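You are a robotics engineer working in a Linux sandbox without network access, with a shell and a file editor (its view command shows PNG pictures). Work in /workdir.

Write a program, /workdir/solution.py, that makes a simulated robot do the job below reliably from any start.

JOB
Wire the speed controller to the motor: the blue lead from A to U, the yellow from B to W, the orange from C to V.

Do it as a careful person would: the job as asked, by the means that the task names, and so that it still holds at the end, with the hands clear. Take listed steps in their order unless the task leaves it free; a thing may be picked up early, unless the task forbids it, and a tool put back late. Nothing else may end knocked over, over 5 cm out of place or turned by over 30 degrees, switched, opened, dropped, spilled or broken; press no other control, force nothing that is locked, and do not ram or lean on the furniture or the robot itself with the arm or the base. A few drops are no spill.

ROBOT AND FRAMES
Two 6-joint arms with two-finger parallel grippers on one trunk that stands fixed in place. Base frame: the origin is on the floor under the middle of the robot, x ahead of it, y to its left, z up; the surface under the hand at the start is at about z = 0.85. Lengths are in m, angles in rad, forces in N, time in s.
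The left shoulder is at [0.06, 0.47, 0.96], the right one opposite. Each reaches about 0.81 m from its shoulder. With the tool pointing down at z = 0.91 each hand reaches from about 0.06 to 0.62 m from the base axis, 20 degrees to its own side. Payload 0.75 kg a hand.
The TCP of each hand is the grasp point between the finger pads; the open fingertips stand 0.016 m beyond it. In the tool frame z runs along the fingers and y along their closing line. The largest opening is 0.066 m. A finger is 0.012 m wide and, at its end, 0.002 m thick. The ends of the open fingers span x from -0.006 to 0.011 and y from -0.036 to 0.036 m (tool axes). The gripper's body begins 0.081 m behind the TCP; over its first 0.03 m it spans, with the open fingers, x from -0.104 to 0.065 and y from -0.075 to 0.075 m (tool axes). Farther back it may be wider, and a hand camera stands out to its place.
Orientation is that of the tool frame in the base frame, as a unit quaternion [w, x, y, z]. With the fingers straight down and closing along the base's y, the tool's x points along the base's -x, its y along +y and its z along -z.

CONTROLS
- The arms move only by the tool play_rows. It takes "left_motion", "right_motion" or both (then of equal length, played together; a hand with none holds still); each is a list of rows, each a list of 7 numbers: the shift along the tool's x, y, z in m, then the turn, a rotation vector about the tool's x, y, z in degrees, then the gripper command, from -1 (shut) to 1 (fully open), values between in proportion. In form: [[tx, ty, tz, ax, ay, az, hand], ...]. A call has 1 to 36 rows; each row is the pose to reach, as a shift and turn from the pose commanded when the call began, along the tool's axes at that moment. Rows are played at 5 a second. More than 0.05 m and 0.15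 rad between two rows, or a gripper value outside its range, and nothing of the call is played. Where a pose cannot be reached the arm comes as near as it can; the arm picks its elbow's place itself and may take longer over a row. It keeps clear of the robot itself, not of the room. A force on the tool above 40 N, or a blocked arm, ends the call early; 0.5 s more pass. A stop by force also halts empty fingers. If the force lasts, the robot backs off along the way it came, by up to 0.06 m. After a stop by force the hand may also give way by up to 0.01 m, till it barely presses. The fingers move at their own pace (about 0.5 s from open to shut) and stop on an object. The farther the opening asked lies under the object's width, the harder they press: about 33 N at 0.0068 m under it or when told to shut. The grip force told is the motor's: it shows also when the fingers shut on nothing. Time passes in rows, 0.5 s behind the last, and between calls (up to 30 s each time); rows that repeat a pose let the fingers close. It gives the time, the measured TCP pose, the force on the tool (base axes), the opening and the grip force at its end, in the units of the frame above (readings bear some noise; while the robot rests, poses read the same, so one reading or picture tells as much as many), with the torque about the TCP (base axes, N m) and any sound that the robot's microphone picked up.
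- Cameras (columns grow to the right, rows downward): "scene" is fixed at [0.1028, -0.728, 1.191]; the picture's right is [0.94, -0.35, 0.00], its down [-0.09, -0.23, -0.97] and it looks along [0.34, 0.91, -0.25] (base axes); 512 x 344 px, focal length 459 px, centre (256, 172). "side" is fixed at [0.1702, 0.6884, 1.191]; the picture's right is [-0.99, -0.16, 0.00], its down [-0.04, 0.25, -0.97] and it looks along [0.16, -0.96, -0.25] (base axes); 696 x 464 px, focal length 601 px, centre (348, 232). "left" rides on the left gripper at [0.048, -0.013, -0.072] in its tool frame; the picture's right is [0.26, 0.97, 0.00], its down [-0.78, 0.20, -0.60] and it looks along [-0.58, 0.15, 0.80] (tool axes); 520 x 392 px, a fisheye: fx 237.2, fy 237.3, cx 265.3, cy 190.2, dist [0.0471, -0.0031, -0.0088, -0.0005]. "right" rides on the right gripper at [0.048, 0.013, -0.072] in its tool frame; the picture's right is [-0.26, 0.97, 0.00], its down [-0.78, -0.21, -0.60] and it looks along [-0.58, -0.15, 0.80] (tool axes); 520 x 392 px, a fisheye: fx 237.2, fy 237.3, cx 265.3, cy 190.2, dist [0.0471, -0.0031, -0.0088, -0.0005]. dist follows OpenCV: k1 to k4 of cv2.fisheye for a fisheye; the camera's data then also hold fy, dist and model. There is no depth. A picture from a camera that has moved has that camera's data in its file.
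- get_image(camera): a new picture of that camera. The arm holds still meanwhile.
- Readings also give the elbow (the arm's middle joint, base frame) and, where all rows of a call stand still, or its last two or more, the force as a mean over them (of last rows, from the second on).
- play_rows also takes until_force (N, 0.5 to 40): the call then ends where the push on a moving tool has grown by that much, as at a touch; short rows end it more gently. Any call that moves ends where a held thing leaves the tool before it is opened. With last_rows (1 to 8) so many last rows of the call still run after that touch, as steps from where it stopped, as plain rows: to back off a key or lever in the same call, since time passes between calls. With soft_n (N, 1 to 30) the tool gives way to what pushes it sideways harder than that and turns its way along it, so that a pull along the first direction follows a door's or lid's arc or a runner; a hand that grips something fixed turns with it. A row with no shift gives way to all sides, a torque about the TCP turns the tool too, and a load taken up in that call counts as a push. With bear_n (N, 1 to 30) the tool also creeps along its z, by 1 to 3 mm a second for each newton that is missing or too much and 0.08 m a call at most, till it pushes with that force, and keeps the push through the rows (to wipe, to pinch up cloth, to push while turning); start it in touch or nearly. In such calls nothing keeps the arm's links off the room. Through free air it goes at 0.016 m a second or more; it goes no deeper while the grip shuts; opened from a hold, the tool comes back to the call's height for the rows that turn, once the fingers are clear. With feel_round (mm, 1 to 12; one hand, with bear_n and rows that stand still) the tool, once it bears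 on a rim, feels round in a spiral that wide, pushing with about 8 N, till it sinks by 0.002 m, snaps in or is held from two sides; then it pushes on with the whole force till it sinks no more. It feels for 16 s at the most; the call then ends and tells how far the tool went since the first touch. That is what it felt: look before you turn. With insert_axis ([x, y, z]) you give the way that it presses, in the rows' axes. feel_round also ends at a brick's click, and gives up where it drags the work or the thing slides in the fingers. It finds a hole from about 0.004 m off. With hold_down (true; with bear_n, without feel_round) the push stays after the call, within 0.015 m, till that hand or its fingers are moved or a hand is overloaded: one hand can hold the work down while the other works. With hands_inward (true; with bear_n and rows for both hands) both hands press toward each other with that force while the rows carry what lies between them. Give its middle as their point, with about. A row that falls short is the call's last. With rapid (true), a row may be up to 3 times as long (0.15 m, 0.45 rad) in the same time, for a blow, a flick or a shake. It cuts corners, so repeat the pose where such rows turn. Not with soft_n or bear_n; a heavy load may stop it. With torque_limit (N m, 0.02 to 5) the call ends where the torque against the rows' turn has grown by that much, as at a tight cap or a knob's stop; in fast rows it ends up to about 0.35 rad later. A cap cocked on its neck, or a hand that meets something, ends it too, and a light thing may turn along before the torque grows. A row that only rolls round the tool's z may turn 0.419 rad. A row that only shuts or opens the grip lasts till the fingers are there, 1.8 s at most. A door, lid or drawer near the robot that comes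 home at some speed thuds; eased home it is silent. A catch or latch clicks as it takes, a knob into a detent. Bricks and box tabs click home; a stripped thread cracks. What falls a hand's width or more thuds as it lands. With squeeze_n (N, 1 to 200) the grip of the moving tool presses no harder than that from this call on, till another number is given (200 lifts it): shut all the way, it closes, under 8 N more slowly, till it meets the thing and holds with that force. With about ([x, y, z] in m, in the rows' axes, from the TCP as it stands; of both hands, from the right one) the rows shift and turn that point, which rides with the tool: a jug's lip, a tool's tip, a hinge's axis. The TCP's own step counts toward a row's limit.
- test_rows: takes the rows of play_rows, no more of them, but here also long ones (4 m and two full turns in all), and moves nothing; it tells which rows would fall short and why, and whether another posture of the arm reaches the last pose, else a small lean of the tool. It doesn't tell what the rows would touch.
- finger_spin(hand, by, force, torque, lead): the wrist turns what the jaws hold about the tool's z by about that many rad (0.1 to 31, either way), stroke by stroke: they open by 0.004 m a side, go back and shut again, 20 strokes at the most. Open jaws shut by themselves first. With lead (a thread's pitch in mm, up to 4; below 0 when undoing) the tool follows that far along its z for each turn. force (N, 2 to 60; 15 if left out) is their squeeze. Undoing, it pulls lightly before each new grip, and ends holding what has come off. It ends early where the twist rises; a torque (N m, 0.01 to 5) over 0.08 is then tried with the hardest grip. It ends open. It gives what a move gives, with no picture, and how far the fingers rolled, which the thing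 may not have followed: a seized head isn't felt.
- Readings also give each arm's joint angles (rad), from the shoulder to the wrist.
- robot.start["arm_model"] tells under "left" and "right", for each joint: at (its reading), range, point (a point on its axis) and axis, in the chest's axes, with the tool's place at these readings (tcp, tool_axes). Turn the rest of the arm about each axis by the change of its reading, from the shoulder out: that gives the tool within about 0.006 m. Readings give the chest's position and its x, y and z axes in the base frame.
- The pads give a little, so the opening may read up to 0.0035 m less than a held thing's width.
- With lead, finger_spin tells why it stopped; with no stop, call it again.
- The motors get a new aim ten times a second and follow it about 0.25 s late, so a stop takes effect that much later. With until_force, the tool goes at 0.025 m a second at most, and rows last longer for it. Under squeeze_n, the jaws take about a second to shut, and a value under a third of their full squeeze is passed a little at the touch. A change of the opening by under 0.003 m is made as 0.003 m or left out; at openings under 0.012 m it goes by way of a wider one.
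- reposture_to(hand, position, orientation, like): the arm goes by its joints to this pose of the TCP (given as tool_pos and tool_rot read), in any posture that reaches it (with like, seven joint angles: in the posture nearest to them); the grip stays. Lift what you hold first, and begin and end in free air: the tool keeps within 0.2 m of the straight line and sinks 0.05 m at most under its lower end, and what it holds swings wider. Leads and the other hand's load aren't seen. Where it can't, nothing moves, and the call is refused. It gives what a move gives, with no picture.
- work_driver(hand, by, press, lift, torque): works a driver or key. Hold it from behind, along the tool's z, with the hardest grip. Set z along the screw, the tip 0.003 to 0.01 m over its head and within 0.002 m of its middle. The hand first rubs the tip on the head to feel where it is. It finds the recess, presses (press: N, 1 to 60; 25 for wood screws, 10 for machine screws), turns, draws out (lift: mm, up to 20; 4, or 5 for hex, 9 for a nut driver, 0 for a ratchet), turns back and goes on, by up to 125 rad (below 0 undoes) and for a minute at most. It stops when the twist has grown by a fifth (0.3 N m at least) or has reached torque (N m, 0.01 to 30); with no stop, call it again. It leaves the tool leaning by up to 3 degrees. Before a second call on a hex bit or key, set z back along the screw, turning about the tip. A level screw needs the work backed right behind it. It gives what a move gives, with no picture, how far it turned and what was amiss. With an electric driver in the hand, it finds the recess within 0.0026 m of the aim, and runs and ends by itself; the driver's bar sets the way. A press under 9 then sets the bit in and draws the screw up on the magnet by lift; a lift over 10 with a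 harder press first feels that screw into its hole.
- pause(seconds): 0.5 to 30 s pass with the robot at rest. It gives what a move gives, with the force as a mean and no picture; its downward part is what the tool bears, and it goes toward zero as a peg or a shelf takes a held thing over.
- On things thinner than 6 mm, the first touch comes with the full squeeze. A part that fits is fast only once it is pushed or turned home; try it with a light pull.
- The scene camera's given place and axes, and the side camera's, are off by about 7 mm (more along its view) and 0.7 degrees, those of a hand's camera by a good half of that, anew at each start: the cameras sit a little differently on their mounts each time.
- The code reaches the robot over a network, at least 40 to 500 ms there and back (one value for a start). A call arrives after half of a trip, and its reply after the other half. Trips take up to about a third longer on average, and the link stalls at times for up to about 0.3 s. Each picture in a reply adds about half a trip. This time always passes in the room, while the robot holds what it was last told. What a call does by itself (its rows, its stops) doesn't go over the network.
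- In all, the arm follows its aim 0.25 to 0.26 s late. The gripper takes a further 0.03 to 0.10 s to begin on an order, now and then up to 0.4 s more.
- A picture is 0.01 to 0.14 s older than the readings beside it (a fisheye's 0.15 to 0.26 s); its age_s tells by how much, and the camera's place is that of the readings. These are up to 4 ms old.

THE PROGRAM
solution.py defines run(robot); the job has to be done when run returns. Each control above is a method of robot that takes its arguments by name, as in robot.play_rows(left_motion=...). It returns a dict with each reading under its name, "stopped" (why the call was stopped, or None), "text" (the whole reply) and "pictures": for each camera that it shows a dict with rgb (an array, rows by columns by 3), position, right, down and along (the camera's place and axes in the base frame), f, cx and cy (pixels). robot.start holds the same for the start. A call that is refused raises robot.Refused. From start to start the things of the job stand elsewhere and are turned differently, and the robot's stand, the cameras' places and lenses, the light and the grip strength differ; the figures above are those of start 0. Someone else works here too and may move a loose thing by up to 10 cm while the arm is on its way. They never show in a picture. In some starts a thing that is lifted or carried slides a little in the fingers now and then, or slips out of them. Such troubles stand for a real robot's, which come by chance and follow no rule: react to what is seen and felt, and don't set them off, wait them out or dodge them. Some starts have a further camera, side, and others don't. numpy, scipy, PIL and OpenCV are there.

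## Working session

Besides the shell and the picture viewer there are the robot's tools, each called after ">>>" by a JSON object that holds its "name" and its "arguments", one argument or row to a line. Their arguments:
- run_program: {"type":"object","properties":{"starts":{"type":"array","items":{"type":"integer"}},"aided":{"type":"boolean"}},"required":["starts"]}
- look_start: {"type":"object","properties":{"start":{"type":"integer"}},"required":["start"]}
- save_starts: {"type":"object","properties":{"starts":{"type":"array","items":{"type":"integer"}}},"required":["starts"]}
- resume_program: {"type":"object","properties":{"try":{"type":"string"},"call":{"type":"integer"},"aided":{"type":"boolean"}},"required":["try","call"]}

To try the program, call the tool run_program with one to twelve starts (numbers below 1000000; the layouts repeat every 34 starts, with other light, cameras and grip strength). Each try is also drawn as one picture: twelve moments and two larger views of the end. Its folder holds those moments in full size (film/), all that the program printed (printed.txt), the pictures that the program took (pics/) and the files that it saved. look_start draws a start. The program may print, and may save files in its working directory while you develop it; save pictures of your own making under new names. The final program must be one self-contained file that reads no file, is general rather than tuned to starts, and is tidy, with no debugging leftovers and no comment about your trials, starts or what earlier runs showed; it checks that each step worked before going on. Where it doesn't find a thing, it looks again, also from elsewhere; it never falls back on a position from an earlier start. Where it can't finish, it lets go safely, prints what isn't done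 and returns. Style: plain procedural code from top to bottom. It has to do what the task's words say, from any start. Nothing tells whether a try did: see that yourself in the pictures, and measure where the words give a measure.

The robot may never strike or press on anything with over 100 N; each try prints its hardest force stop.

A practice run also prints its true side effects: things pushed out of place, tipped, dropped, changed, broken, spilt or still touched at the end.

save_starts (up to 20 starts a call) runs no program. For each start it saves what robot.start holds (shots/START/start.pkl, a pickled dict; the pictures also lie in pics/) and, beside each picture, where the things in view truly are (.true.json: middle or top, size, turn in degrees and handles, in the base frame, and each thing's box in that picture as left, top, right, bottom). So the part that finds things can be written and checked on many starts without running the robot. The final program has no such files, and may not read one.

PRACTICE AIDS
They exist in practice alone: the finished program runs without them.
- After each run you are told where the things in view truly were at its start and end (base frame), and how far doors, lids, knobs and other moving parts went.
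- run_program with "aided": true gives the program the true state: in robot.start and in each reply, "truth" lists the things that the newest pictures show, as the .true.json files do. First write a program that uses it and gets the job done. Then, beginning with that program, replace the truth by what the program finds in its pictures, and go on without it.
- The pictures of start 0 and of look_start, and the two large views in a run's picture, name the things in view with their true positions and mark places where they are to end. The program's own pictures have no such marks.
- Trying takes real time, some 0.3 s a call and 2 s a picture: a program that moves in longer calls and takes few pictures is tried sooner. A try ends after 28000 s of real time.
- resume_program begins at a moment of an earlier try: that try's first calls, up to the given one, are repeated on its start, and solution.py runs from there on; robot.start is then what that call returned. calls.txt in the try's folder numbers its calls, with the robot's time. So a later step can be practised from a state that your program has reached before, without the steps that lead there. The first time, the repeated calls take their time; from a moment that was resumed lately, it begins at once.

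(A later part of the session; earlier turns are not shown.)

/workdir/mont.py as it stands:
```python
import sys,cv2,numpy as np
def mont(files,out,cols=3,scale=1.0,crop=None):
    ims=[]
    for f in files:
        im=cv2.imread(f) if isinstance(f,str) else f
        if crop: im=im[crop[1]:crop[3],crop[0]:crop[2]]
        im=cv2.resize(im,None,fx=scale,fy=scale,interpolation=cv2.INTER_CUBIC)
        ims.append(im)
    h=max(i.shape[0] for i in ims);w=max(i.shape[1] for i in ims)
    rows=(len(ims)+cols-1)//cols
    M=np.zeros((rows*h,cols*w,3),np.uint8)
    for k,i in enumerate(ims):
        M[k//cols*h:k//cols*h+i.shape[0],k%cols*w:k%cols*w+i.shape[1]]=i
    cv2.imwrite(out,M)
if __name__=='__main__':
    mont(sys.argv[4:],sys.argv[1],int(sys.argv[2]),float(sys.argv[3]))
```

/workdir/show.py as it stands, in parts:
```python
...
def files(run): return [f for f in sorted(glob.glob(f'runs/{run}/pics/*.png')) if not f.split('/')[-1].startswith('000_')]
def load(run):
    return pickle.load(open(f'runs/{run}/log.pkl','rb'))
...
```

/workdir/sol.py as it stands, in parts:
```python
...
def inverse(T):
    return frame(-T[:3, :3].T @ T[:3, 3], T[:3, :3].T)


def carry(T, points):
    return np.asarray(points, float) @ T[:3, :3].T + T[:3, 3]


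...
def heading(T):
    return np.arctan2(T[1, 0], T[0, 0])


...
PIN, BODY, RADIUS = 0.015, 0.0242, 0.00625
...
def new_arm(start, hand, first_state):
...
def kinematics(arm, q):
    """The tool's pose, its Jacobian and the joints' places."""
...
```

```bash
cd /workdir && for s in 0 3 7 20; do echo == $s; grep -vE "camera|find_stand|File|\^\^" runs/015_start$s/trace.txt | sed 's/^\[[^]]*\] *//; s/  */ /g; s/\[ /[/g; s/ \]/]/g' | cut -c1-200 | awk '{ if ($1=="entered"||$1=="wiggle"||$1=="pulled") printf " %s", $0; else printf "\n%s",$0}' | head -60; done
```

```text
== 0

SURVEY orange (-79,18,8 -4d) (-79,-78,8 -5d) stand [454.9 -9.3 4.]
pick left (-79,18,8 -4d) (0.26, 0.0)
picked True [-3.3 0.4 0.6 0. -18.1 0.8] 0.0109
press True [6.4 2.8 27.2] [13.1 -39.2 62.6]
tip [4.7 0.1 0.4] [4.3 0.4 -0.3] sh 0.96 43 [-8.7 8.2 0.4] entered True wiggle 0.2
push True 4.2F-9,3,-1 6.0F-11,2,2 9.0F-16,3,-4 8.9F-5,3,5
tip [13.9 0.7 0.] [13.3 0.4 -0.4] sh 0.94 47 [-5. 2.7 4.8]
!! play_rows None pop [] pulled 14 57
tip [4.4 0.3 0.9] [4.2 -0.6 0.3] sh 0.98 42 [-10.1 10.2 1.4] entered True wiggle 0
push True 2.1F-7,0,1 3.6F-16,6,0 3.6F-17,2,2 4.0F-23,5,-3 10.0F-16,-3,-2 9.9F-3,-1,6
tip [15.1 0.6 0.6] [14.3 0. -0.4] sh 0.96 46 [-2.9 -0.5 5.6]
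!! play_rows None pop [] pulled 17 68
tip [4.2 0.2 1.2] [4.2 -0.2 -0.1] sh 0.98 41 [-12.5 11.4 2.8] entered True wiggle 0.35
push True 2.3F-3,-4,3 5.1F-13,4,-3 7.9F-19,4,-2 8.3F-23,5,-1 7.9F-3,1,9
tip [13.5 0.7 0.2] [13.3 0.4 -0.4] sh 0.96 43 [-2.8 1.4 9.3]
!! play_rows None pop [] pulled 14 50
tip [-2.1 -5.6 -1.4] [-0.7 -4.6 -3.3] sh 0.92 43 [-10.6 7. 0.3] entered False
tip [3.3 0.3 2.5] [3.2 -0.2 -0.5] sh 0.90 40 [-12.1 10.6 -0.3] entered True wiggle 0.2
push False 1.2F-10,3,-3 2.6F-11,1,0 4.8F-17,3,-4 7.1F-22,4,-3 7.4F-28,7,-3 8.1F-25,2,1 7.6F-3,-1,5
tip [11.9 1. -0.1] [12.3 0.4 0.2] sh 0.83 42 [-2.6 -0.9 5.3] pulled 14 57
tip [3.7 0.2 2.2] [4.2 0.4 -0.1] sh 0.92 39 [-11.7 10.7 2.2] entered True wiggle 0
push False 2.0F-4,-3,2 3.1F-10,0,3 3.5F-17,2,2 5.2F-20,3,0 5.3F-30,8,-2 5.5F-33,11,-2 5.1F-11,9,2
tip [9.6 1.3 0.6] [10.3 0.4 0.2] sh 0.81 40 [-10.5 9. 1.8] pulled 11 46
tip [3.5 0.2 1.7] [4.2 0.4 0.3] sh 0.85 39 [-11.6 11.4 1.9] entered True wiggle 0.35
push False 3.5F-4,-4,0 3.9F-10,-1,7 3.9F-21,5,-3 4.1F-26,7,0 4.7F-30,8,-2 4.9F-31,9,-3 4.5F-4,2,5
tip [9.2 0.6 1.1] [10.3 0.4 0.2] sh 0.83 41 [-4.1 2.4 5.] pulled 8 34
SURVEY orange (-36,31,8 -8d) (-70,-81,8 -24d) stand [455.8 -8.5 4.4]
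pick right (-36,31,8 -8d) (0.26, 0.0)
picked True [-2.4 -0.1 0.8 0. -23.7 0.7] 0.0109
press True [4.4 -3. 30.6] [12.8 -42.5 61.7]
tip [3.6 2.4 -1.6] [2.3 0.6 0.4] sh 0.71 112 [-4.9 -3.4 -1.9] entered True wiggle 0.2
push True 2.4F-5,3,-1 7.0F-6,4,-3 10.1F-11,3,-4 13.2F-17,-1,-2 13.5F-4,-2,2
tip [17.3 1.7 -0.2] [14.3 -0. -0.4] sh 0.73 101 [-3.7 -2. 1.5]
!! play_rows None pop [] pulled 17 56
tip [4.5 2. -0.5] [3.3 0.6 0.3] sh 0.67 110 [-6.9 -6.4 1.3] entered True wiggle 0
push True 2.3F-12,-5,2 4.1F-17,-6,1 4.4F-20,-6,2 5.1F-29,-11,4 5.5F-32,-10,5 13.0F-22,0,-2 13.0F-6,-4,0
tip [17.6 1.3 0.3] [15.3 -0. 0.] sh 0.69 97 [-5.9 -3.4 -0.1]
!! play_rows None pop [] pulled 17 52
tip [4.4 1.1 1.1] [2.3 0.6 0.3] sh 0.75 110 [-5.7 -5.4 -1.4] entered True wiggle 0.35
push True 2.8F-5,0,-2 6.6F-8,2,-3 10.0F-12,0,-4 12.3F-18,-2,-1 12.3F-6,-5,5
tip [17.1 0.9 1.] [14.3 -0. 0.] sh 0.73 96 [-6. -4.5 4.8]
!! play_rows None pop [] pulled 17 55
tip [4.4 1.1 0.8] [2.2 0.6 0.7] sh 0.73 109 [-5.5 -5.5 0.2] entered True wiggle 0.2
push True 3.1F-7,-3,0 4.7F-13,-2,-1 6.9F-18,-6,2 12.0F-17,-1,-3 12.2F-5,-4,2
tip [16.9 1.8 -0.6] [14.3 -0. 0.] sh 0.71 95 [-5.5 -4.3 2.3]
!! play_rows None pop [] pulled 17 51
tip [4.6 1.3 0.7] [2.3 0.6 0.3] sh 0.75 109 [-5. -2.5 0.1] entered True wiggle 0
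push True 3.1F-9,-3,0 5.0F-13,-2,-3 5.2F-22,-8,2 10.5F-19,-3,0 12.2F-26,-6,1 12.2F-6,-3,3
tip [16.8 0.7 1.5] [14.3 -0. 0.4] sh 0.81 94 [-6.1 -3.3 3.1]
!! play_rows None pop [] pulled 20 54
tip [4.2 0.8 1.6] [2.3 0.6 -0.2] sh 0.75 110 [-3.8 -3.7 -0.9] entered True wiggle 0.35
push True 4.0F-6,1,-2 7.5F-12,-2,-2 12.2F-16,-3,-1 12.3F-6,-3,-1
tip [17.1 1.8 -0.3] [14.3 -0. -0.4] sh 0.71 101 [-5.6 -3. -1.2]
real 1067 cpu 23== 3

SURVEY orange (-107,10,8 34d) (-60,-74,9 28d) stand [444.9 22.9 24.9]
pick left (-107,10,8 34d) (0.26, 0.0)
refind failed 0.003 0.54
picked False 0.0269
pick left (-106,6,8 34d) (0.26, 0.0)
picked True [4.7 0.7 -0.4 -0.1 -5.4 -2.8] 0.0106
press True [10.3 5.2 31.4] [12.2 -39.5 62.5]
tip [4. -0. -0.] [4.1 -0.7 0.] sh 0.56 32 [-7.8 7.6 0.1] entered True wiggle 0.2
push True 4.7F-6,2,0 6.5F-9,0,0 8.1F-14,3,-1 12.1F-16,0,0 11.4F-4,2,2
tip [15.5 1.3 2.1] [15.2 -0.3 0.] sh 0.60 39 [-3.8 1.6 2.5]
!! play_rows None pop [] pulled 14 44
tip [4.1 0.7 1.5] [4.1 -0.2 0.2] sh 0.62 32 [-9.1 8.4 2.3] entered True wiggle 0
push True 3.0F-7,2,-1 4.4F-15,5,-1 5.4F-18,6,0 6.2F-22,7,-1 10.9F-24,4,-1 9.9F-7,5,1
tip [15.1 0.6 2.3] [15.2 -0.3 -0.4] sh 0.62 36 [-7.5 5.1 0.7]
!! play_rows None pop [] pulled 17 52
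not registered left 0.46 26
tip [4.3 0.5 1.6] [4.1 -0.7 -0.3] sh 0.67 32 [-7.8 7.9 0.9] entered True wiggle 0.35
push True 2.7F-6,-2,-1 4.0F-14,4,-1 5.6F-16,3,0 10.6F-19,2,-3 10.2F-7,4,0
tip [15.3 0.9 1.8] [15.2 -0.3 -0.4] sh 0.69 36 [-7.2 3.8 -0.1]
!! play_rows None pop [] pulled 17 62
tip [3.9 -0.3 0.2] [4. -0.2 -0.1] sh 0.67 32 [-11.4 10.6 2.7] entered True wiggle 0.2
push True 1.1F-12,5,-2 3.0F-15,5,0 3.2F-19,6,0 3.5F-22,5,1 11.6F-17,-2,-4 10.8F-7,5,0
tip [14.9 0.8 -0.] [15.2 0.1 -0.4] sh 0.69 35 [-7.4 4.4 -0.1]
!! play_rows None pop [] pulled 14 47
tip [3.1 -0.6 -0.1] [4. -0.2 -0.5] sh 0.71 31 [-10.1 9.2 2.9] entered True wiggle 0
push False 0.4F-12,4,0 0.9F-16,5,0 2.8F-19,6,-2 3.1F-26,8,-1 3.4F-30,9,-1 3.5F-32,10,-1 2.7F-9,5,1
tip [4.9 -0.6 0.1] [6. -0.3 -0.1] sh 0.58 25 [-8.8 5.1 0.7] pulled 8 25
not registered left 0.46 28
not registered left 0.46 28
not registered left 0.5 32 entered None
SURVEY orange (-2,65,6 5d) (-54,-79,8 -26d) stand [439.2 22.8 22.4]
pick right (-2,65,6 5d) None
Traceback (most recent call last):
TypeError: sol.grip_on() argument after * must be an iterable, not NoneType
real 569 cpu 16== 7

SURVEY orange (-75,27,7 -5d) (-75,-69,7 -6d) stand [400. 41.4 21.]
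pick left (-75,27,7 -5d) (0.26, 0.0)
picked True [-1.1 0.4 0.8 -0.2 -24.1 -5.4] 0.0107
press True [6.9 3.6 31.3] [13.7 -39.7 62.2]
tip [3.7 0. 0.3] [3.3 0.4 0.2] sh 0.92 41 [-9. 8.9 1.4] entered True wiggle 0.2
push False 1.7F-10,4,-1 4.8F-13,4,-2 5.4F-18,5,-2 6.1F-22,5,-2 6.9F-21,1,-2 8.1F-27,5,-6 7.8F-6,5,-2
tip [9.3 -0.3 -1.8] [10.3 0. 0.2] sh 0.90 45 [-5.7 4.7 -1.8] pulled 14 40
tip [3.4 -0.3 2.1] [3.2 0.4 0.3] sh 0.96 41 [-7.5 8.6 1.] entered True wiggle 0
push False 0.3F-8,4,0 0.9F-12,4,0 3.7F-15,2,-1 3.9F-21,5,0 4.0F-24,3,0 4.0F-25,3,-5 3.5F-3,1,0
tip [7.1 -0.3 1.6] [7.2 0. -0.7] sh 0.96 42 [-3.1 0.8 0.5] pulled 11 29
tip [3.4 -0.7 2.6] [4.2 0.4 -0.1] sh 0.94 42 [-10.8 10.9 3.1] entered True wiggle 0.35
push False 0.6F-8,1,2 0.8F-12,1,-2 1.8F-17,3,-5 2.1F-20,2,0 2.6F-26,5,-3 5.4F-24,2,-6 5.2F-4,1,-3
tip [8.8 -0.2 1.] [9.3 -0.4 0.2] sh 0.98 45 [-3.8 1.1 -3.] pulled 14 46
tip [-1.8 -0.4 0.6] [-0.8 -0.2 -2.1] sh 0.96 38 [-13.3 12.4 2.8] entered False
tip [2.9 0.8 3.9] [3. 0.8 -0.4] sh 0.83 38 [-10.6 11.2 3.] entered True wiggle 0.2
push False 0.2F-13,4,0 0.4F-15,5,-2 1.3F-15,2,4 3.3F-20,2,-2 7.0F-24,3,-2 9.0F-27,3,-5 8.8F-5,4,2
tip [11.2 0. 1.9] [12.3 0.4 -0.4] sh 0.96 43 [-5.3 4.2 2.1] pulled 20 56
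tip [-2.4 -5.6 -1.5] [-0.9 -5. -6.] sh 0.90 18 [-10.9 6.7 -2.6] entered False
not registered left 0.44 39
not registered left 0.45 38
not registered left 0.45 40 entered None
SURVEY orange (-2,42,7 4d) (-71,-79,8 -21d) stand [396.4 42.2 11.8]
pick right (-2,42,7 4d) None
Traceback (most recent call last):
TypeError: sol.grip_on() argument after * must be an iterable, not NoneType
real 532 cpu 15== 20

SURVEY orange (-62,50,6 16d) (-47,-46,7 14d) stand [398.8 -47.3 0.7]
pick left (-62,50,6 16d) (0.26, 0.0)
picked True [-2.7 0.6 0.6 -0.2 -22.8 -7.2] 0.0107
press True [7.3 3.9 31.1] [13. -37.6 62.1]
tip [3.6 -2.3 1.2] [4.3 0. -0.3] sh 0.94 43 [-8.8 10.7 1.7] entered True wiggle 0.2
push True 4.5F-4,-3,2 5.2F-11,0,2 6.2F-19,8,0 7.8F-21,7,-1 12.0F-20,2,-2 12.0F-8,6,3
tip [14.9 0.6 0.4] [15.3 0. -0.4] sh 0.94 43 [-7.5 6.2 2.7]
!! play_rows None pop [] pulled 20 72
tip [-1.6 -6.7 -1.2] [-0.8 -7. -4.1] sh 0.83 39 [-9.9 7.8 0.4] entered False
tip [3. 1.1 3.3] [3. 0.8 -0.4] sh 0.79 37 [-12.1 14.4 3.6] entered True wiggle 0
push False 0.1F-10,4,3 0.7F-16,8,1 1.2F-19,7,0 1.7F-23,7,-1 1.7F-26,8,-2 1.8F-25,7,1 1.8F-5,3,4
tip [4.9 -0.2 2.6] [5.1 0.4 -1.] sh 0.79 40 [-5.4 3.3 4.4] pulled 11 41
not registered left 0.5 34
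not registered left 0.49 37
not registered left 0.55 33 entered None
SURVEY orange (-17,37,6 -7d) (-47,-53,7 -14d) stand [394.9 -48.3 -1.6]
pick right (-17,37,6 -7d) (0.26, 0.0)
picked True [-2.7 -0.1 0.6 0.3 -16.9 5.3] 0.0107
press True [5.3 -2.8 25.7] [13. -42.1 62.]
tip [3.8 2.7 -1.9] [1.3 0.6 -0.6] sh 0.67 109 [-6. -4.9 -0.2] entered True wiggle 0.2
push True 2.2F-7,-1,-1 6.2F-10,-1,-2 8.4F-18,-2,-2 9.7F-22,-4,1 14.0F-22,-3,-4 14.1F-5,-3,0
tip [16.5 1.7 -0.6] [14.3 -0.4 -0.4] sh 0.60 95 [-5.3 -2.7 -0.2]
!! play_rows None pop [] pulled 20 45
tip [3.4 3. -2.3] [1.3 0.6 0.3] sh 0.65 111 [-4.4 -4.3 -2.3] entered True wiggle 0
push True 1.4F-8,-2,-4 4.6F-8,1,-3 6.8F-18,-4,-1 8.6F-24,-7,0 9.7F-26,-7,0 14.1F-25,-3,-4 14.0F-9,-5,3
tip [16.1 1. 1.3] [14.3 -0. 0.] sh 0.67 99 [-9. -4.7 3.3]
!! play_rows None pop [] pulled 20 46
tip [3.6 3. -2.] [3.3 0.6 0.3] sh 0.67 112 [-10.1 -8.2 2.9] entered True wiggle 0.35
push True 1.5F-12,-4,-1 5.9F-11,-2,0 8.1F-18,-4,0 12.1F-20,-4,-2 12.1F-5,-2,1
tip [15.4 0.6 2.4] [14.3 -0.4 0.] sh 0.67 101 [-5.3 -2.1 1.1]
!! play_rows None pop [] pulled 20 51
tip [3.2 2.7 -1.6] [3.2 0.6 -0.3] sh 0.65 111 [-10.8 -9.1 1.3] entered True wiggle 0.2
push False 1.3F-11,-3,-1 5.7F-14,-3,3 7.2F-17,-3,-2 8.6F-22,-2,-1 38.1F-5,4,-8 38.4F-6,-3,0
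not registered right 0.1 72
not registered right 0.14 72
not registered right 0.11 122
tip [42.8 -11.8 2.1] [11.6 -0. 0.2] sh 0.54 72 [-6.3 -2.9 0.] pulled 17 16
not registered right 0.11 111
not registered right 0.09 114
not registered right 0.16 83
not registered right 0.22 111
not registered right 0.22 111
not registered right 0.18 61 entered None
real 772 cpu 21
```

```bash
cd /workdir && cat > t16.py <<'E'
import sys,pickle,numpy as np,sol
from sol import *
np.set_printoptions(precision=1,suppress=True,linewidth=200)
for run in sys.argv[1:]:
    D=pickle.load(open(f'runs/{run}/log.pkl','rb')); print(run)
    for L in D['looks']:
        if L['by']!='watch' or not L['fits'] or not L['truth']: continue
        col,pose,share=L['fits'][-1]; T=inverse(L['stand'])@pose; tip=carry(T,PIN*X)
        if tip[0]<0.001 : continue
        st=[t for t in L['truth'] if t['name']=='motor test stand']; pl=[t for t in L['truth'] if t['name']==col+' plug']
        if not st or not pl: continue
        t=min(pl,key=lambda t:np.linalg.norm(np.array(t['centre'])-pose[:3,3]))
        N=[n for n in D['notes'] if n['call']<=L['call'] and n['hand']==L['hand']][-1]
        tool=L['eye']@inverse(L['mount']); held=inverse(tool)@pose
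        print(L['call'],L['hand'],'tip %.1f'%(tip[0]*1000),'est yaw %.1f pitch %.1f'%(np.degrees(heading(T)),np.degrees(np.arcsin(T[2,0]))),'true yaw',t['yaw']-st[0]['yaw'],'tilt',t['tilt']-90,'stand tilt',st[0].get('tilt'),'held',carry(inverse(held),[0,0,0.016])*1000,'%.1f'%np.degrees(np.arcsin(held[2,0])))
E
python3 t16.py 015_start0 015_start3 015_start7 015_start20
```

```text
015_start0
50 left tip 4.7 est yaw 0.6 pitch -0.0 true yaw 1.0 tilt -3 stand tilt 0 held [-10.8  -0.5   0.4] 12.7
55 left tip 13.9 est yaw 0.7 pitch 1.2 true yaw 1.0 tilt -1 stand tilt 0 held [-11.   -0.5   0.5] 12.6
65 left tip 4.4 est yaw 1.1 pitch -0.2 true yaw 1.0 tilt -4 stand tilt 0 held [-11.   -0.5   0.4] 11.0
72 left tip 15.1 est yaw 0.3 pitch 2.3 true yaw 0.0 tilt -1 stand tilt 0 held [-10.7  -0.4   0.2] 9.6
83 left tip 4.2 est yaw 1.1 pitch -0.5 true yaw 2.0 tilt -5 stand tilt 0 held [-10.6  -0.4   0.1] 7.2
89 left tip 13.5 est yaw 1.2 pitch 1.1 true yaw 1.0 tilt -1 stand tilt 0 held [-10.4  -0.4  -0. ] 6.7
105 left tip 3.3 est yaw 1.3 pitch 2.3 true yaw 2.0 tilt -6 stand tilt 0 held [-10.9  -0.5   0.8] 0.5
113 left tip 11.9 est yaw 0.9 pitch 1.4 true yaw 1.0 tilt -2 stand tilt 0 held [-10.2  -0.6   0.9] 3.5
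123 left tip 3.7 est yaw 1.0 pitch 1.4 true yaw 1.0 tilt -5 stand tilt 0 held [-10.3  -0.5   0.5] -1.5
131 left tip 9.6 est yaw 1.4 pitch 1.5 true yaw 1.0 tilt -2 stand tilt 0 held [-10.1  -0.4   0.5] -0.4
140 left tip 3.5 est yaw 0.9 pitch 0.6 true yaw 1.0 tilt -4 stand tilt 0 held [-9.7 -0.4  0.3] -1.8
148 left tip 9.2 est yaw 1.3 pitch 2.4 true yaw 1.0 tilt -2 stand tilt 0 held [-9.6 -0.4  0.3] -1.2
186 right tip 3.6 est yaw -0.0 pitch -1.5 true yaw -1.0 tilt 1 stand tilt 0 held [-11.8  -0.4   0.6] 18.4
192 right tip 17.3 est yaw -0.1 pitch 0.1 true yaw 0.0 tilt -1 stand tilt 0 held [-12.4  -0.2   0.7] 18.4
203 right tip 4.5 est yaw -1.7 pitch 2.3 true yaw -1.0 tilt 3 stand tilt 0 held [-11.9  -0.4   0.6] 17.2
211 right tip 17.6 est yaw -1.1 pitch 2.1 true yaw 0.0 tilt 0 stand tilt 0 held [-12.2  -0.2   0.6] 17.8
222 right tip 4.4 est yaw -2.7 pitch 5.3 true yaw -1.0 tilt 3 stand tilt 0 held [-11.8  -0.4   0.4] 14.5
228 right tip 17.1 est yaw -1.5 pitch 3.0 true yaw 0.0 tilt 0 stand tilt 0 held [-12.1  -0.2   0.6] 17.9
239 right tip 4.4 est yaw -3.1 pitch 5.0 true yaw -1.0 tilt 4 stand tilt 0 held [-11.7  -0.3   0.5] 15.7
245 right tip 16.9 est yaw -0.0 pitch 0.2 true yaw 0.0 tilt 0 stand tilt 0 held [-11.5  -0.3   0.8] 22.1
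256 right tip 4.6 est yaw -2.4 pitch 4.4 true yaw -1.0 tilt 3 stand tilt 0 held [-11.4  -0.4   0.5] 16.2
263 right tip 16.8 est yaw -2.1 pitch 4.5 true yaw 0.0 tilt 1 stand tilt 0 held [-11.6  -0.2   0.5] 16.5
275 right tip 4.2 est yaw -2.9 pitch 4.9 true yaw -1.0 tilt 2 stand tilt 0 held [-11.3  -0.3   0.3] 13.4
280 right tip 17.1 est yaw 0.2 pitch -0.1 true yaw 0.0 tilt -1 stand tilt 0 held [-11.2  -0.2   0.6] 19.1
015_start3
55 left tip 4.0 est yaw 1.3 pitch 2.5 true yaw 1.0 tilt 0 stand tilt 0 held [-18.3  -1.    1.5] 13.2
61 left tip 15.5 est yaw 0.5 pitch 6.9 true yaw 0.0 tilt 0 stand tilt 0 held [-18.6  -1.1   1.7] 10.1
71 left tip 4.1 est yaw 1.5 pitch 2.8 true yaw 2.0 tilt -2 stand tilt 0 held [-18.3  -1.    1.7] 10.0
78 left tip 15.1 est yaw 0.6 pitch 6.1 true yaw 0.0 tilt -1 stand tilt 0 held [-18.5  -1.1   1.9] 7.6
89 left tip 4.3 est yaw 1.1 pitch 3.1 true yaw 1.0 tilt -3 stand tilt 0 held [-18.4  -1.1   1.9] 7.4
95 left tip 15.3 est yaw 0.0 pitch 5.5 true yaw 0.0 tilt -1 stand tilt 0 held [-18.5  -1.1   2. ] 6.3
106 left tip 3.9 est yaw 1.2 pitch -0.9 true yaw 2.0 tilt -5 stand tilt 0 held [-18.4  -0.9   2. ] 6.0
113 left tip 14.9 est yaw 1.0 pitch 2.1 true yaw 1.0 tilt -1 stand tilt 0 held [-17.9  -1.1   2. ] 4.1
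123 left tip 3.1 est yaw 0.7 pitch -3.0 true yaw 2.0 tilt -6 stand tilt 0 held [-17.6  -1.    2. ] 2.2
131 left tip 4.9 est yaw 0.9 pitch -2.6 true yaw 2.0 tilt -5 stand tilt 0 held [-17.   -0.9   1.9] 0.7
139 left tip 2.7 est yaw 1.0 pitch -3.9 true yaw 2.0 tilt -5 stand tilt 0 held [-16.9  -0.9   1.8] 0.9
015_start7
53 left tip 3.7 est yaw 1.2 pitch -1.4 true yaw 1.0 tilt -2 stand tilt 0 held [-12.8  -0.5   0.4] 14.6
61 left tip 9.3 est yaw 0.7 pitch -4.9 true yaw 0.0 tilt -2 stand tilt 0 held [-12.   -0.4   0.5] 18.3
71 left tip 3.4 est yaw 1.0 pitch 1.0 true yaw 1.0 tilt -4 stand tilt 0 held [-12.8  -0.4   0.3] 9.4
79 left tip 7.1 est yaw 0.5 pitch 0.3 true yaw 0.0 tilt -4 stand tilt 0 held [-12.6  -0.4   0.3] 10.4
88 left tip 3.4 est yaw 0.9 pitch 0.8 true yaw 1.0 tilt -5 stand tilt 0 held [-12.7  -0.4   0.3] 8.4
96 left tip 8.8 est yaw -0.1 pitch 0.0 true yaw -1.0 tilt -2 stand tilt 0 held [-12.1  -0.4   0.1] 8.4
112 left tip 2.9 est yaw 1.6 pitch 2.1 true yaw 2.0 tilt -8 stand tilt 0 held [-12.6  -0.5   0.8] -0.3
120 left tip 11.2 est yaw 1.5 pitch 2.8 true yaw 1.0 tilt -1 stand tilt 0 held [-11.   -0.4   0.3] -0.1
138 left tip 1.7 est yaw 0.3 pitch -2.4 true yaw 0.0 tilt -8 stand tilt 0 held [-11.4  -0.5   1.5] -6.4
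015_start20
50 left tip 3.6 est yaw 0.8 pitch 0.7 true yaw 0.0 tilt -3 stand tilt 0 held [-11.2  -0.6   0.5] 11.8
57 left tip 14.9 est yaw 0.3 pitch 2.0 true yaw 0.0 tilt -1 stand tilt 0 held [-10.9  -0.5   0.5] 11.7
75 left tip 3.0 est yaw 1.5 pitch 1.7 true yaw 2.0 tilt -8 stand tilt 0 held [-11.3  -0.6   1. ] 3.5
83 left tip 4.9 est yaw 1.1 pitch 1.3 true yaw 1.0 tilt -7 stand tilt 0 held [-10.8  -0.6   0.8] 3.9
124 right tip 3.8 est yaw 0.1 pitch -2.1 true yaw -1.0 tilt 1 stand tilt 0 held [-11.2  -0.2   0.8] 18.7
131 right tip 16.5 est yaw -0.2 pitch -1.4 true yaw -1.0 tilt -1 stand tilt 0 held [-11.5  -0.1   0.8] 18.5
143 right tip 3.4 est yaw 0.3 pitch -1.6 true yaw -1.0 tilt 3 stand tilt 0 held [-10.8  -0.3   0.6] 15.7
151 right tip 16.1 est yaw -1.6 pitch 2.8 true yaw 0.0 tilt 0 stand tilt 0 held [-11.   -0.2   0.4] 11.6
163 right tip 3.6 est yaw 0.3 pitch -1.7 true yaw -1.0 tilt 3 stand tilt 0 held [-10.5  -0.4   0.4] 13.0
169 right tip 15.4 est yaw -3.0 pitch 4.6 true yaw -1.0 tilt 0 stand tilt 0 held [-10.5  -0.1  -0.1] 6.4
181 right tip 3.2 est yaw -0.3 pitch -0.8 true yaw -1.0 tilt 4 stand tilt 0 held [-10.   -0.3   0.1] 10.4
188 right tip 42.8 est yaw 2.5 pitch -0.5 true yaw -2.0 tilt -2 stand tilt 0 held [-10.5  -0.2   0.5] 14.3
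195 right tip 26.3 est yaw -1.4 pitch 11.6 true yaw 1.0 tilt 1 stand tilt 0 held [-10.4  -0.3  -0.6] 1.3
197 right tip 6.7 est yaw 1.7 pitch -7.9 true yaw -1.0 tilt -2 stand tilt 0 held [-12.2  -0.5   0.5] 10.0
```

```bash
cd /workdir && cat > t17.py <<'E'
import sys,pickle,glob,numpy as np,sol
from sol import *
np.set_printoptions(precision=3,suppress=True,linewidth=200)
rows=[]
for f in sorted(glob.glob('runs/01[2-5]*/log.pkl')):
    D=pickle.load(open(f,'rb'))
    arms={h:new_arm(D['start'],h,3) for h in ('left','right')}
    for k,(n,kw,r) in enumerate(D['calls']):
        if r.get('stopped') and 'block' in r['stopped']:
            print(f,k,r['stopped'][:200],[a for a in kw if 'motion' not in a],len(kw.get('left_motion',kw.get('right_motion',[]))))
    for n in D['notes']:
        a=arms[n['hand']]; e=n['aim']-n['q']; d=np.linalg.norm(kinematics(a,n['aim'])[0][:3,3]-kinematics(a,n['q'])[0][:3,3])
        r=D['calls'][n['call']-1][2]
        rows.append((d,f[5:16],n['call'],n['hand'],e,np.array(r[n['hand']+'_force'])))
rows.sort(key=lambda r:-r[0])
for r in rows[:14]: print('%.3f'%r[0],*r[1:])
rows.sort(key=lambda r:-abs(r[4][0]))
print()
for r in rows[:8]: print('%.3f'%r[0],*r[1:])
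E
python3 t17.py; grep -h push runs/013*/trace.txt | cut -c1-330
```

```text
runs/013_start0/log.pkl 682 stopped in row 3 (right hand): the arm was blocked; the commanded pose is now the measured one [] 3
runs/013_start0/log.pkl 700 stopped in row 3 (right hand): the arm was blocked; the commanded pose is now the measured one [] 3
runs/013_start0/log.pkl 773 stopped in row 3 (left hand): the arm was blocked; the commanded pose is now the measured one [] 3
runs/013_start20/log.pkl 556 stopped in row 3 (right hand): the arm was blocked; the commanded pose is now the measured one [] 3
runs/013_start7/log.pkl 688 stopped in row 3 (left hand): the arm was blocked; the commanded pose is now the measured one [] 3
runs/013_start7/log.pkl 702 stopped in row 3 (left hand): the arm was blocked; the commanded pose is now the measured one [] 3
0.086 015_start0/ 146 left [-0.128 -0.013 -0.032 -0.043 -0.023 -0.005] [-31.1   8.7  -3.4]
0.086 015_start0/ 129 left [-0.122 -0.017 -0.024 -0.058 -0.031 -0.007] [-33.2  11.2  -1.5]
0.086 015_start20 81 left [-0.126 -0.009 -0.033 -0.057 -0.018 -0.005] [-24.5   6.7   0.6]
0.086 015_start0/ 111 left [-0.125 -0.018 -0.023 -0.048 -0.03  -0.011] [-24.8   2.4   0.7]
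0.084 015_start0/ 110 left [-0.123 -0.014 -0.029 -0.05  -0.019 -0.016] [-28.4   7.4  -2.8]
0.084 015_start0/ 128 left [-0.122 -0.015 -0.026 -0.052 -0.025 -0.009] [-29.9   8.   -1.8]
0.084 015_start0/ 145 left [-0.126 -0.009 -0.033 -0.041 -0.018 -0.002] [-29.9   8.   -2.1]
0.084 013_start7/ 88 right [-0.127 -0.026 -0.033 -0.046  0.005  0.003] [-15.8   3.3  -7.1]
0.084 015_start20 80 left [-0.124 -0.009 -0.03  -0.056 -0.018 -0.005] [-25.6   8.4  -1.6]
0.083 013_start0/ 682 right [-0.125 -0.033 -0.046 -0.029 -0.035  0.005] [-23.6   0.8 -10.3]
0.081 015_start3/ 129 left [-0.123 -0.013 -0.032 -0.055 -0.031 -0.007] [-32.5   9.8  -0.8]
0.081 013_start0/ 773 left [-0.121 -0.017 -0.024 -0.051 -0.032 -0.001] [-26.8  10.3 -11.4]
0.079 015_start20 55 left [-0.12  -0.017 -0.02  -0.045 -0.012  0.004] [-19.5   2.2  -1.6]
0.078 015_start0/ 70 left [-0.117 -0.018 -0.025 -0.042 -0.006  0.005] [-16.4  -3.3  -1.9]

0.086 015_start0/ 146 left [-0.128 -0.013 -0.032 -0.043 -0.023 -0.005] [-31.1   8.7  -3.4]
0.084 013_start7/ 88 right [-0.127 -0.026 -0.033 -0.046  0.005  0.003] [-15.8   3.3  -7.1]
0.075 014_start7/ 138 left [-0.127 -0.007 -0.032 -0.052 -0.032 -0.006] [-29.7   9.    4.8]
0.073 014_start7/ 106 left [-0.127 -0.008 -0.034 -0.046 -0.018 -0.   ] [-28.    6.9   0.5]
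0.086 015_start20 81 left [-0.126 -0.009 -0.033 -0.057 -0.018 -0.005] [-24.5   6.7   0.6]
0.084 015_start0/ 145 left [-0.126 -0.009 -0.033 -0.041 -0.018 -0.002] [-29.9   8.   -2.1]
0.073 014_start7/ 122 left [-0.126 -0.009 -0.032 -0.048 -0.022  0.001] [-28.9   6.2   1.5]
0.086 015_start0/ 111 left [-0.125 -0.018 -0.023 -0.048 -0.03  -0.011] [-24.8   2.4   0.7]
[684 p243 926s]       push False [ 2.1 -0.6  1. ]F[-6.4  2.  -7.1] [ 5.8 -1.5  3.3]F[-10.1   0.7  -8.5] [ 6.3 -1.6  3.6]F[-14.4   0.7  -9.8] [ 6.8 -1.8  3.8]F[-19.8  -1.8  -9.9] [ 7.3 -1.8  4. ]F[-21.    1.  -10.8] [ 7.5 -1.8  4. ]F[-23.6   0.7 -10.3] [ 8.  -2.1  4.1]F[-0.2 -1.8  1.5] [ 8.1 -2.   4.3]F[ -1.    3.  -11.8]
[702 p248 954s]       push False [-0.7  0.3  0.5]F[-4.7 -1.2 -6.9] [-0.4  0.2  1.1]F[-8.8 -1.4 -7.1] [ 0.4 -0.3  2. ]F[-10.5   0.7  -9.7] [ 0.3 -0.4  2.3]F[-13.    2.8 -10.3] [ 0.5 -0.6  2.5]F[-18.5   0.  -11.3] [ 1.  -0.6  3. ]F[-20.2   1.1 -14.1] [ 1.4 -0.9  3.2]F[-2.2 -2.   0.9] [ 1.4 -1.   3.4]F[  2.    3.4 -10.6]
[775 p272 1063s]       push False [1.6 0.4 1. ]F[-11.4   5.2  -7.6] [2.  0.4 1.4]F[-17.1   5.   -9.3] [2.2 0.4 1.6]F[-19.4   4.3  -9.5] [2.7 0.4 1.7]F[-18.7   1.5  -8.5] [3.3 0.4 1.8]F[-27.7   7.6 -11.4] [ 3.1 -0.   2.3]F[ 0.6 -1.1  6. ] [ 3.5 -0.1  2.2]F[-4.4  1.3  0.7]
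[558 p192 839s]       push False [ 2.6 -0.8  1.1]F[-7.3 -0.4 -5.1] [ 4.3 -1.4  1.6]F[-11.7   0.6  -6.4] [ 4.8 -1.6  1.7]F[-16.6  -1.2  -8.7] [ 5.6 -1.7  1.8]F[-18.5  -1.7 -10.6] [ 6.1 -1.9  1.9]F[-23.7   0.5  -8.7] [ 6.  -1.8  2.1]F[-26.1  -1.4 -11.8] [ 7.1 -1.8  2.8]F[-3.3 -2.6  2.9] [ 7.1 -1.7  2.8]F[-4.  -0.2 -7.5]
[89 p30 134s]       push True [ 1.5 -0.8  0.7]F[-7.1  2.4 -6.1] [ 4.7 -1.1  2.1]F[-9.   1.9 -4.9] [ 4.8 -1.1  2.3]F[-17.4  -4.7  -6.6] [ 4.9 -1.1  2.5]F[-19.1  -0.6  -4.9] [12.1 -2.1  4.2]F[-15.8   3.5  -7.1] [12.5 -1.6  3.2]F[-1.   5.4 -1.6]
[690 p241 1037s]       push False [0.3 0.5 0.7]F[-11.5   3.9  -5. ] [0.5 0.6 1.1]F[-14.3   0.3  -7. ] [0.7 0.9 1.5]F[-17.    1.5 -10.9] [1.  1.1 1.7]F[-21.    0.6 -10.2] [1.  1.1 1.9]F[-23.4  -1.5 -12.8] [1.2 1.2 2. ]F[-25.9   0.7 -12.9] [0.8 0.1 1.8]F[-3.5  1.6  4.3] [0.6 0.3 2. ]F[ -2.5  -2.4 -10.7]
[704 p244 1060s]       push False [-0.1  0.3  0.7]F[ -8.7  -1.  -11.9] [-0.2  0.5  1.1]F[-10.    0.4 -11.7] [-0.3  0.9  1.6]F[-12.2  -2.3 -14.3] [-0.3  1.2  1.9]F[-15.9  -1.5 -14.9] [-0.3  1.5  2.1]F[-18.4  -4.1 -18.7] [-0.1  1.4  2.2]F[-20.3  -3.7 -20.3] [2.  1.8 2.3]F[-0.7 -0.7  0.9] [1.9 2.  2.5]F[  1.6  -5.6 -15.3]
```

```bash
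cd /workdir && grep -n "38.1F" -A5 runs/015_start20/trace.txt | cut -c1-150; python3 - <<'E'
import pickle,numpy as np,sol
np.set_printoptions(precision=3,suppress=True,linewidth=200)
D=pickle.load(open('runs/015_start20/log.pkl','rb'))
for k in range(180,189):
    n,kw,r=D['calls'][k]
    if n=='get_image':
        print(k,[ (t['name'],t['centre'],t['yaw'],t['tilt']) for t in r['truth'] if t['name'] in('motor test stand',)])
    else: print(k,r['left_tool_pos'],r['left_force'],r['right_tool_pos'],r['right_force'])
E
python3 show.py 015_start20 57 58 -s 1.2
```

```text
55:[187 p50 370s]       push False 1.3F-11,-3,-1 5.7F-14,-3,3 7.2F-17,-3,-2 8.6F-22,-2,-1 38.1F-5,4,-8 38.4F-6,-3,0
56-[188 p51 370s]       not registered right 0.1 72
57-[188 p51 370s]       not registered right 0.14 72
58-[188 p51 370s]       not registered right 0.11 122
59-[188 p51 370s]       tip [ 42.8 -11.8   2.1] [11.6 -0.   0.2] sh 0.54 72 [-6.3 -2.9  0. ]
60-[193 p51 386s]    pulled 17 16
180 [('motor test stand', [0.434, -0.047, 0.883], -90.0, 0)]
181 [0.4017, -0.0814, 0.9243] [7.3, -4.0, 25.9] [0.3825, -0.1396, 0.8946] [-11.0, -3.0, -0.6]
182 [0.4017, -0.0813, 0.9242] [9.8, -6.4, 25.0] [0.3868, -0.1399, 0.8959] [-13.8, -3.1, 3.4]
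183 [0.4015, -0.0813, 0.9241] [9.8, -3.8, 25.5] [0.3883, -0.1405, 0.8957] [-16.6, -2.9, -1.8]
184 [0.4004, -0.0814, 0.9242] [12.3, -5.9, 24.0] [0.3897, -0.1404, 0.896] [-22.1, -1.6, -0.8]
185 [0.3478, -0.0901, 0.879] [-2.1, 2.4, 0.0] [0.419, -0.1569, 0.8984] [-5.1, 4.2, -7.8]
186 [0.3757, -0.0749, 0.8667] [-4.4, 5.8, 1.8] [0.4192, -0.1567, 0.8984] [-6.3, -2.9, 0.0]
187 [('motor test stand', [0.452, -0.058, 0.883], -83.0, 0)]
188 [0.3764, -0.0749, 0.8666] [-2.3, 2.2, 27.7] [0.4185, -0.1565, 0.8984] [7.7, 2.9, -2.1]Traceback (most recent call last):
  File "/workdir/show.py", line 21, in <module>
    im=cv2.resize(cv2.imread(F[p]),None,fx=s,fy=s,interpolation=cv2.INTER_CUBIC)
                             ~^^^
IndexError: list index out of range
```

```bash
cd /workdir && python3 - <<'E'
import cv2,numpy as np
from mont import mont
a=cv2.imread('start0/pics/000_side.png'); 
import show
F=show.files('015_start0'); print(len(F))
ims=[cv2.resize(cv2.imread(F[i]),None,fx=1.5,fy=1.5,interpolation=cv2.INTER_CUBIC) for i in (4,8,16)]
import glob
g=sorted(glob.glob('runs/015_start0/film/*')); print(g)
ims.append(cv2.resize(cv2.imread(g[3]),(780,588)))
mont(ims,'v/a.png',2)
E
```

```text
75
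['runs/015_start0/film/00_0s.png', 'runs/015_start0/film/01_23s.png', 'runs/015_start0/film/02_53s.png', 'runs/015_start0/film/03_78s.png', 'runs/015_start0/film/04_107s.png', 'runs/015_start0/film/05_136s.png', 'runs/015_start0/film/06_181s.png', 'runs/015_start0/film/07_227s.png', 'runs/015_start0/film/08_288s.png', 'runs/015_start0/film/09_362s.png', 'runs/015_start0/film/10_472s.png', 'runs/015_start0/film/11_561s.png']
```

View /workdir/v/a.png

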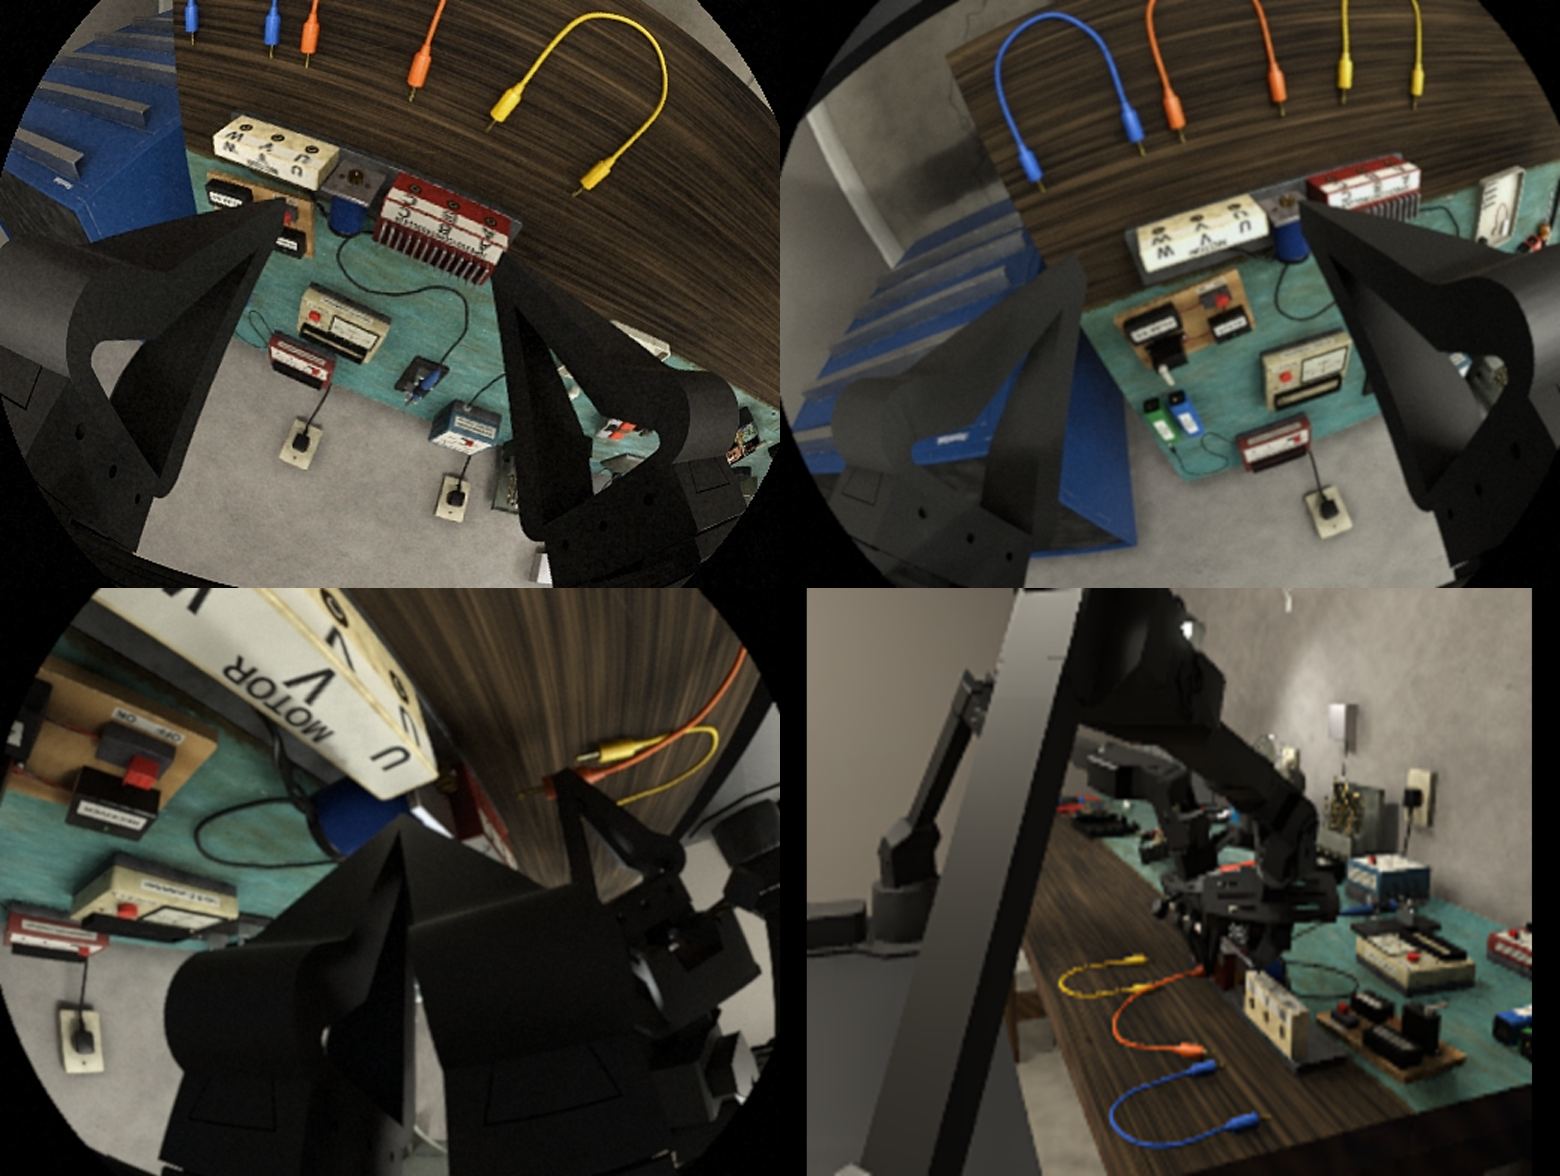

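```bash
cd /workdir && cat > t18.py <<'E'
import sys,pickle,glob,numpy as np,sol
np.set_printoptions(precision=1,suppress=True,linewidth=200)
for f in sorted(glob.glob(sys.argv[1]+'*/log.pkl')):
    D=pickle.load(open(f,'rb')); print(f); last=None; out=''
    for k,(n,kw,r) in enumerate(D['calls']):
        if n=='play_rows' and len(kw)==2:
            h='left' if r['left_force'][2]>r['right_force'][2] else 'right'; o='left' if h=='right' else 'right'
            p=np.array(r[h+'_tool_pos']); F=np.array(r[h+'_force'])
            if last is None or k>last[0]+1: 
                print(out); p0=np.array([c[2] for c in D['calls'][:k] if h+'_tool_pos' in c[2]][-1][h+'_tool_pos']); out=f'{k} {h[0]}'
            out+=' | %.1f,%.1f (%d,%d,%d)'%(*(p-p0)[:2]*1000,*np.round(F)); last=(k,)
    print(out)
E
python3 t18.py runs/015 | awk 'NR%3!=0' | cut -c1-230 | head -34
```

```text
runs/015_start0/log.pkl

55 r | -0.2,0.2 (2,3,31) | -0.2,0.1 (0,4,27) | 0.0,0.0 (0,4,31) | -0.1,0.1 (-2,3,27) | -0.1,0.0 (7,2,31)
65 r | -0.2,0.0 (10,3,30) | -0.1,0.0 (12,5,30) | -0.2,-0.1 (13,6,27) | -1.4,-0.7 (10,1,25) | -1.5,-0.6 (13,2,26) | -1.5,-0.7 (4,2,29)
83 r | -0.1,0.1 (9,4,30) | -0.1,0.0 (10,4,28) | 0.0,0.0 (13,4,29) | -0.9,0.1 (9,0,27) | -1.0,0.0 (6,3,27)
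89 r | -0.4,0.3 (1,2,30) | -0.3,0.2 (0,3,28) | -0.3,0.2 (-2,1,31) | -0.2,0.2 (0,3,27) | -0.3,0.1 (6,2,29)
113 r | -0.2,0.1 (1,3,29) | -0.3,0.1 (-1,2,26) | -0.1,0.0 (-2,3,29) | -0.1,0.0 (-1,4,28) | -0.3,0.0 (7,3,29)
123 r | -0.1,0.1 (10,5,30) | -0.1,0.1 (13,5,28) | 0.0,0.1 (12,3,28) | -0.7,-0.1 (12,4,26) | -0.9,-0.1 (14,3,26) | -1.1,-0.2 (14,2,27) | -1.7,-0.2 (5,4,31)
140 r | -0.1,0.0 (11,4,28) | -0.1,-0.2 (12,7,27) | -0.4,0.0 (10,3,27) | -0.5,-0.1 (13,1,30) | -0.8,-0.2 (11,2,26) | -1.6,-0.3 (12,1,28) | -1.9,-0.3 (3,0,30)
148 r | -0.2,0.1 (2,3,30) | -0.2,0.1 (1,5,31) | -0.2,0.0 (5,1,32)
192 l | -0.1,-0.1 (2,-5,31) | -0.1,0.0 (-3,-1,28) | -0.1,0.1 (-4,-1,27) | 0.2,0.0 (-1,-5,32) | 0.2,-0.1 (-6,0,28) | -0.2,-0.2 (4,0,28)
203 l | 0.1,0.0 (8,-5,30) | 0.1,0.1 (10,-6,27) | 0.0,0.2 (15,-8,25) | -1.3,0.5 (14,-7,24) | -1.8,0.6 (12,-2,24) | -2.8,0.7 (10,0,23) | -2.9,0.7 (2,0,30)
222 l | -0.2,0.0 (8,-6,29) | 0.1,0.1 (12,-8,28) | -0.2,0.3 (14,-8,25) | -1.0,0.4 (14,-6,26) | -1.1,0.6 (2,-2,23)
228 l | -0.1,-0.3 (-2,0,30) | -0.1,-0.3 (-2,-2,29) | 0.1,-0.2 (-3,-1,31) | 0.3,0.0 (-1,-5,32) | 0.2,0.0 (-2,-5,30) | -0.3,-0.1 (1,3,25)
245 l | 0.0,-0.1 (-1,-1,30) | -0.1,-0.1 (-2,-1,30) | 0.2,0.2 (-2,-3,32) | 0.2,0.3 (-1,-5,30) | 0.4,0.2 (-2,-4,31) | -0.2,0.3 (6,-3,25)
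256 l | 0.1,-0.1 (11,-6,29) | -0.1,0.0 (12,-6,27) | 0.0,0.1 (11,-5,24) | -0.5,-0.1 (14,-8,25) | -1.7,0.3 (13,-4,25) | -1.8,0.2 (3,0,28)
275 l | 0.0,-0.2 (8,-6,30) | 0.0,-0.1 (11,-8,28) | -0.1,0.0 (12,-4,26) | -0.1,-0.1 (6,-4,31)
runs/015_start20/log.pkl
50 r | 0.0,0.1 (9,2,32) | 0.0,0.1 (8,2,30) | -0.1,0.2 (10,2,30) | -0.1,0.2 (9,0,30) | -0.3,0.2 (15,2,30) | -0.3,0.0 (4,2,28)
57 r | -0.2,0.1 (-2,1,31) | -0.2,0.1 (-1,1,31) | -0.2,0.0 (-4,1,28) | -0.1,-0.1 (-2,3,27) | 0.0,0.0 (-6,0,32) | 0.2,-0.2 (-6,2,26) | -0.2,0.0 (8,2,30)
83 r | -0.2,0.3 (0,2,32) | -0.1,0.1 (-1,2,31) | 0.0,0.0 (-2,3,27) | -0.1,0.2 (3,0,31)
124 l | -0.1,0.0 (4,-1,25) | -0.2,0.1 (10,-6,27) | -0.5,0.3 (14,-8,25) | -2.4,0.8 (9,0,23) | -3.6,0.6 (12,-3,24) | -3.7,0.6 (1,2,31)
143 l | -0.1,0.0 (7,-4,28) | -0.2,0.0 (9,-4,27) | -0.6,0.3 (13,-8,27) | -1.8,0.7 (14,-7,26) | -3.7,1.0 (11,-1,24) | -4.8,0.9 (9,1,22) | -4.9,1.0 (-4,10,29)
151 l | -0.2,-0.1 (0,-2,31) | -0.3,0.1 (-3,0,28) | -0.4,0.0 (-3,-1,30) | -0.4,0.0 (-6,4,30) | -0.3,0.0 (-9,5,28) | 0.0,0.0 (-8,2,30) | -0.2,0.0 (4,-1,30)
169 l | -0.2,-0.1 (0,-1,32) | -0.3,0.0 (-3,2,30) | -0.3,0.0 (-3,-2,28) | -0.2,0.0 (-6,0,32) | -0.1,0.1 (-7,0,28) | 0.0,0.1 (-8,0,28) | -0.2,0.0 (4,-2,28)
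181 l | -0.2,-0.1 (7,-4,26) | -0.2,0.0 (10,-6,25) | -0.4,0.0 (10,-4,26) | -1.5,-0.1 (12,-6,24) | -54.1,-8.8 (-2,2,0) | -26.2,6.4 (-4,6,2)
runs/015_start3/log.pkl

61 r | 0.1,0.0 (0,2,32) | 0.0,0.0 (-2,2,30) | 0.0,-0.1 (-1,5,30) | 0.3,-0.2 (-2,3,30) | 0.1,0.1 (5,0,32)
71 r | -0.1,0.1 (8,3,33) | 0.0,0.0 (9,3,30) | 0.0,0.0 (11,5,29) | 0.0,0.0 (14,5,28) | -0.1,0.0 (17,7,28) | -0.4,-0.3 (3,3,28)
89 r | 0.0,-0.1 (7,4,30) | 0.0,-0.1 (9,3,30) | 0.0,-0.1 (11,4,28) | -0.1,0.0 (11,4,28) | -0.1,-0.2 (6,3,30)
95 r | 0.0,-0.1 (0,2,30) | -0.1,-0.1 (-3,0,28) | 0.0,-0.1 (-3,1,30) | 0.2,-0.3 (-5,-1,32) | 0.3,-0.2 (-4,2,31) | 0.0,0.0 (7,2,32)
113 r | 0.0,0.0 (-1,2,30) | -0.1,0.0 (-2,1,29) | 0.0,-0.1 (-1,3,31) | 0.3,-0.2 (-2,2,31) | 0.0,0.0 (4,0,30)
123 r | 0.0,0.1 (8,3,33) | -0.1,0.0 (9,3,29) | -0.1,0.1 (11,3,30) | 0.0,0.0 (13,4,28) | 0.0,0.1 (16,6,29) | -1.3,-0.4 (14,4,27) | -1.4,-0.5 (1,-1,30)
```

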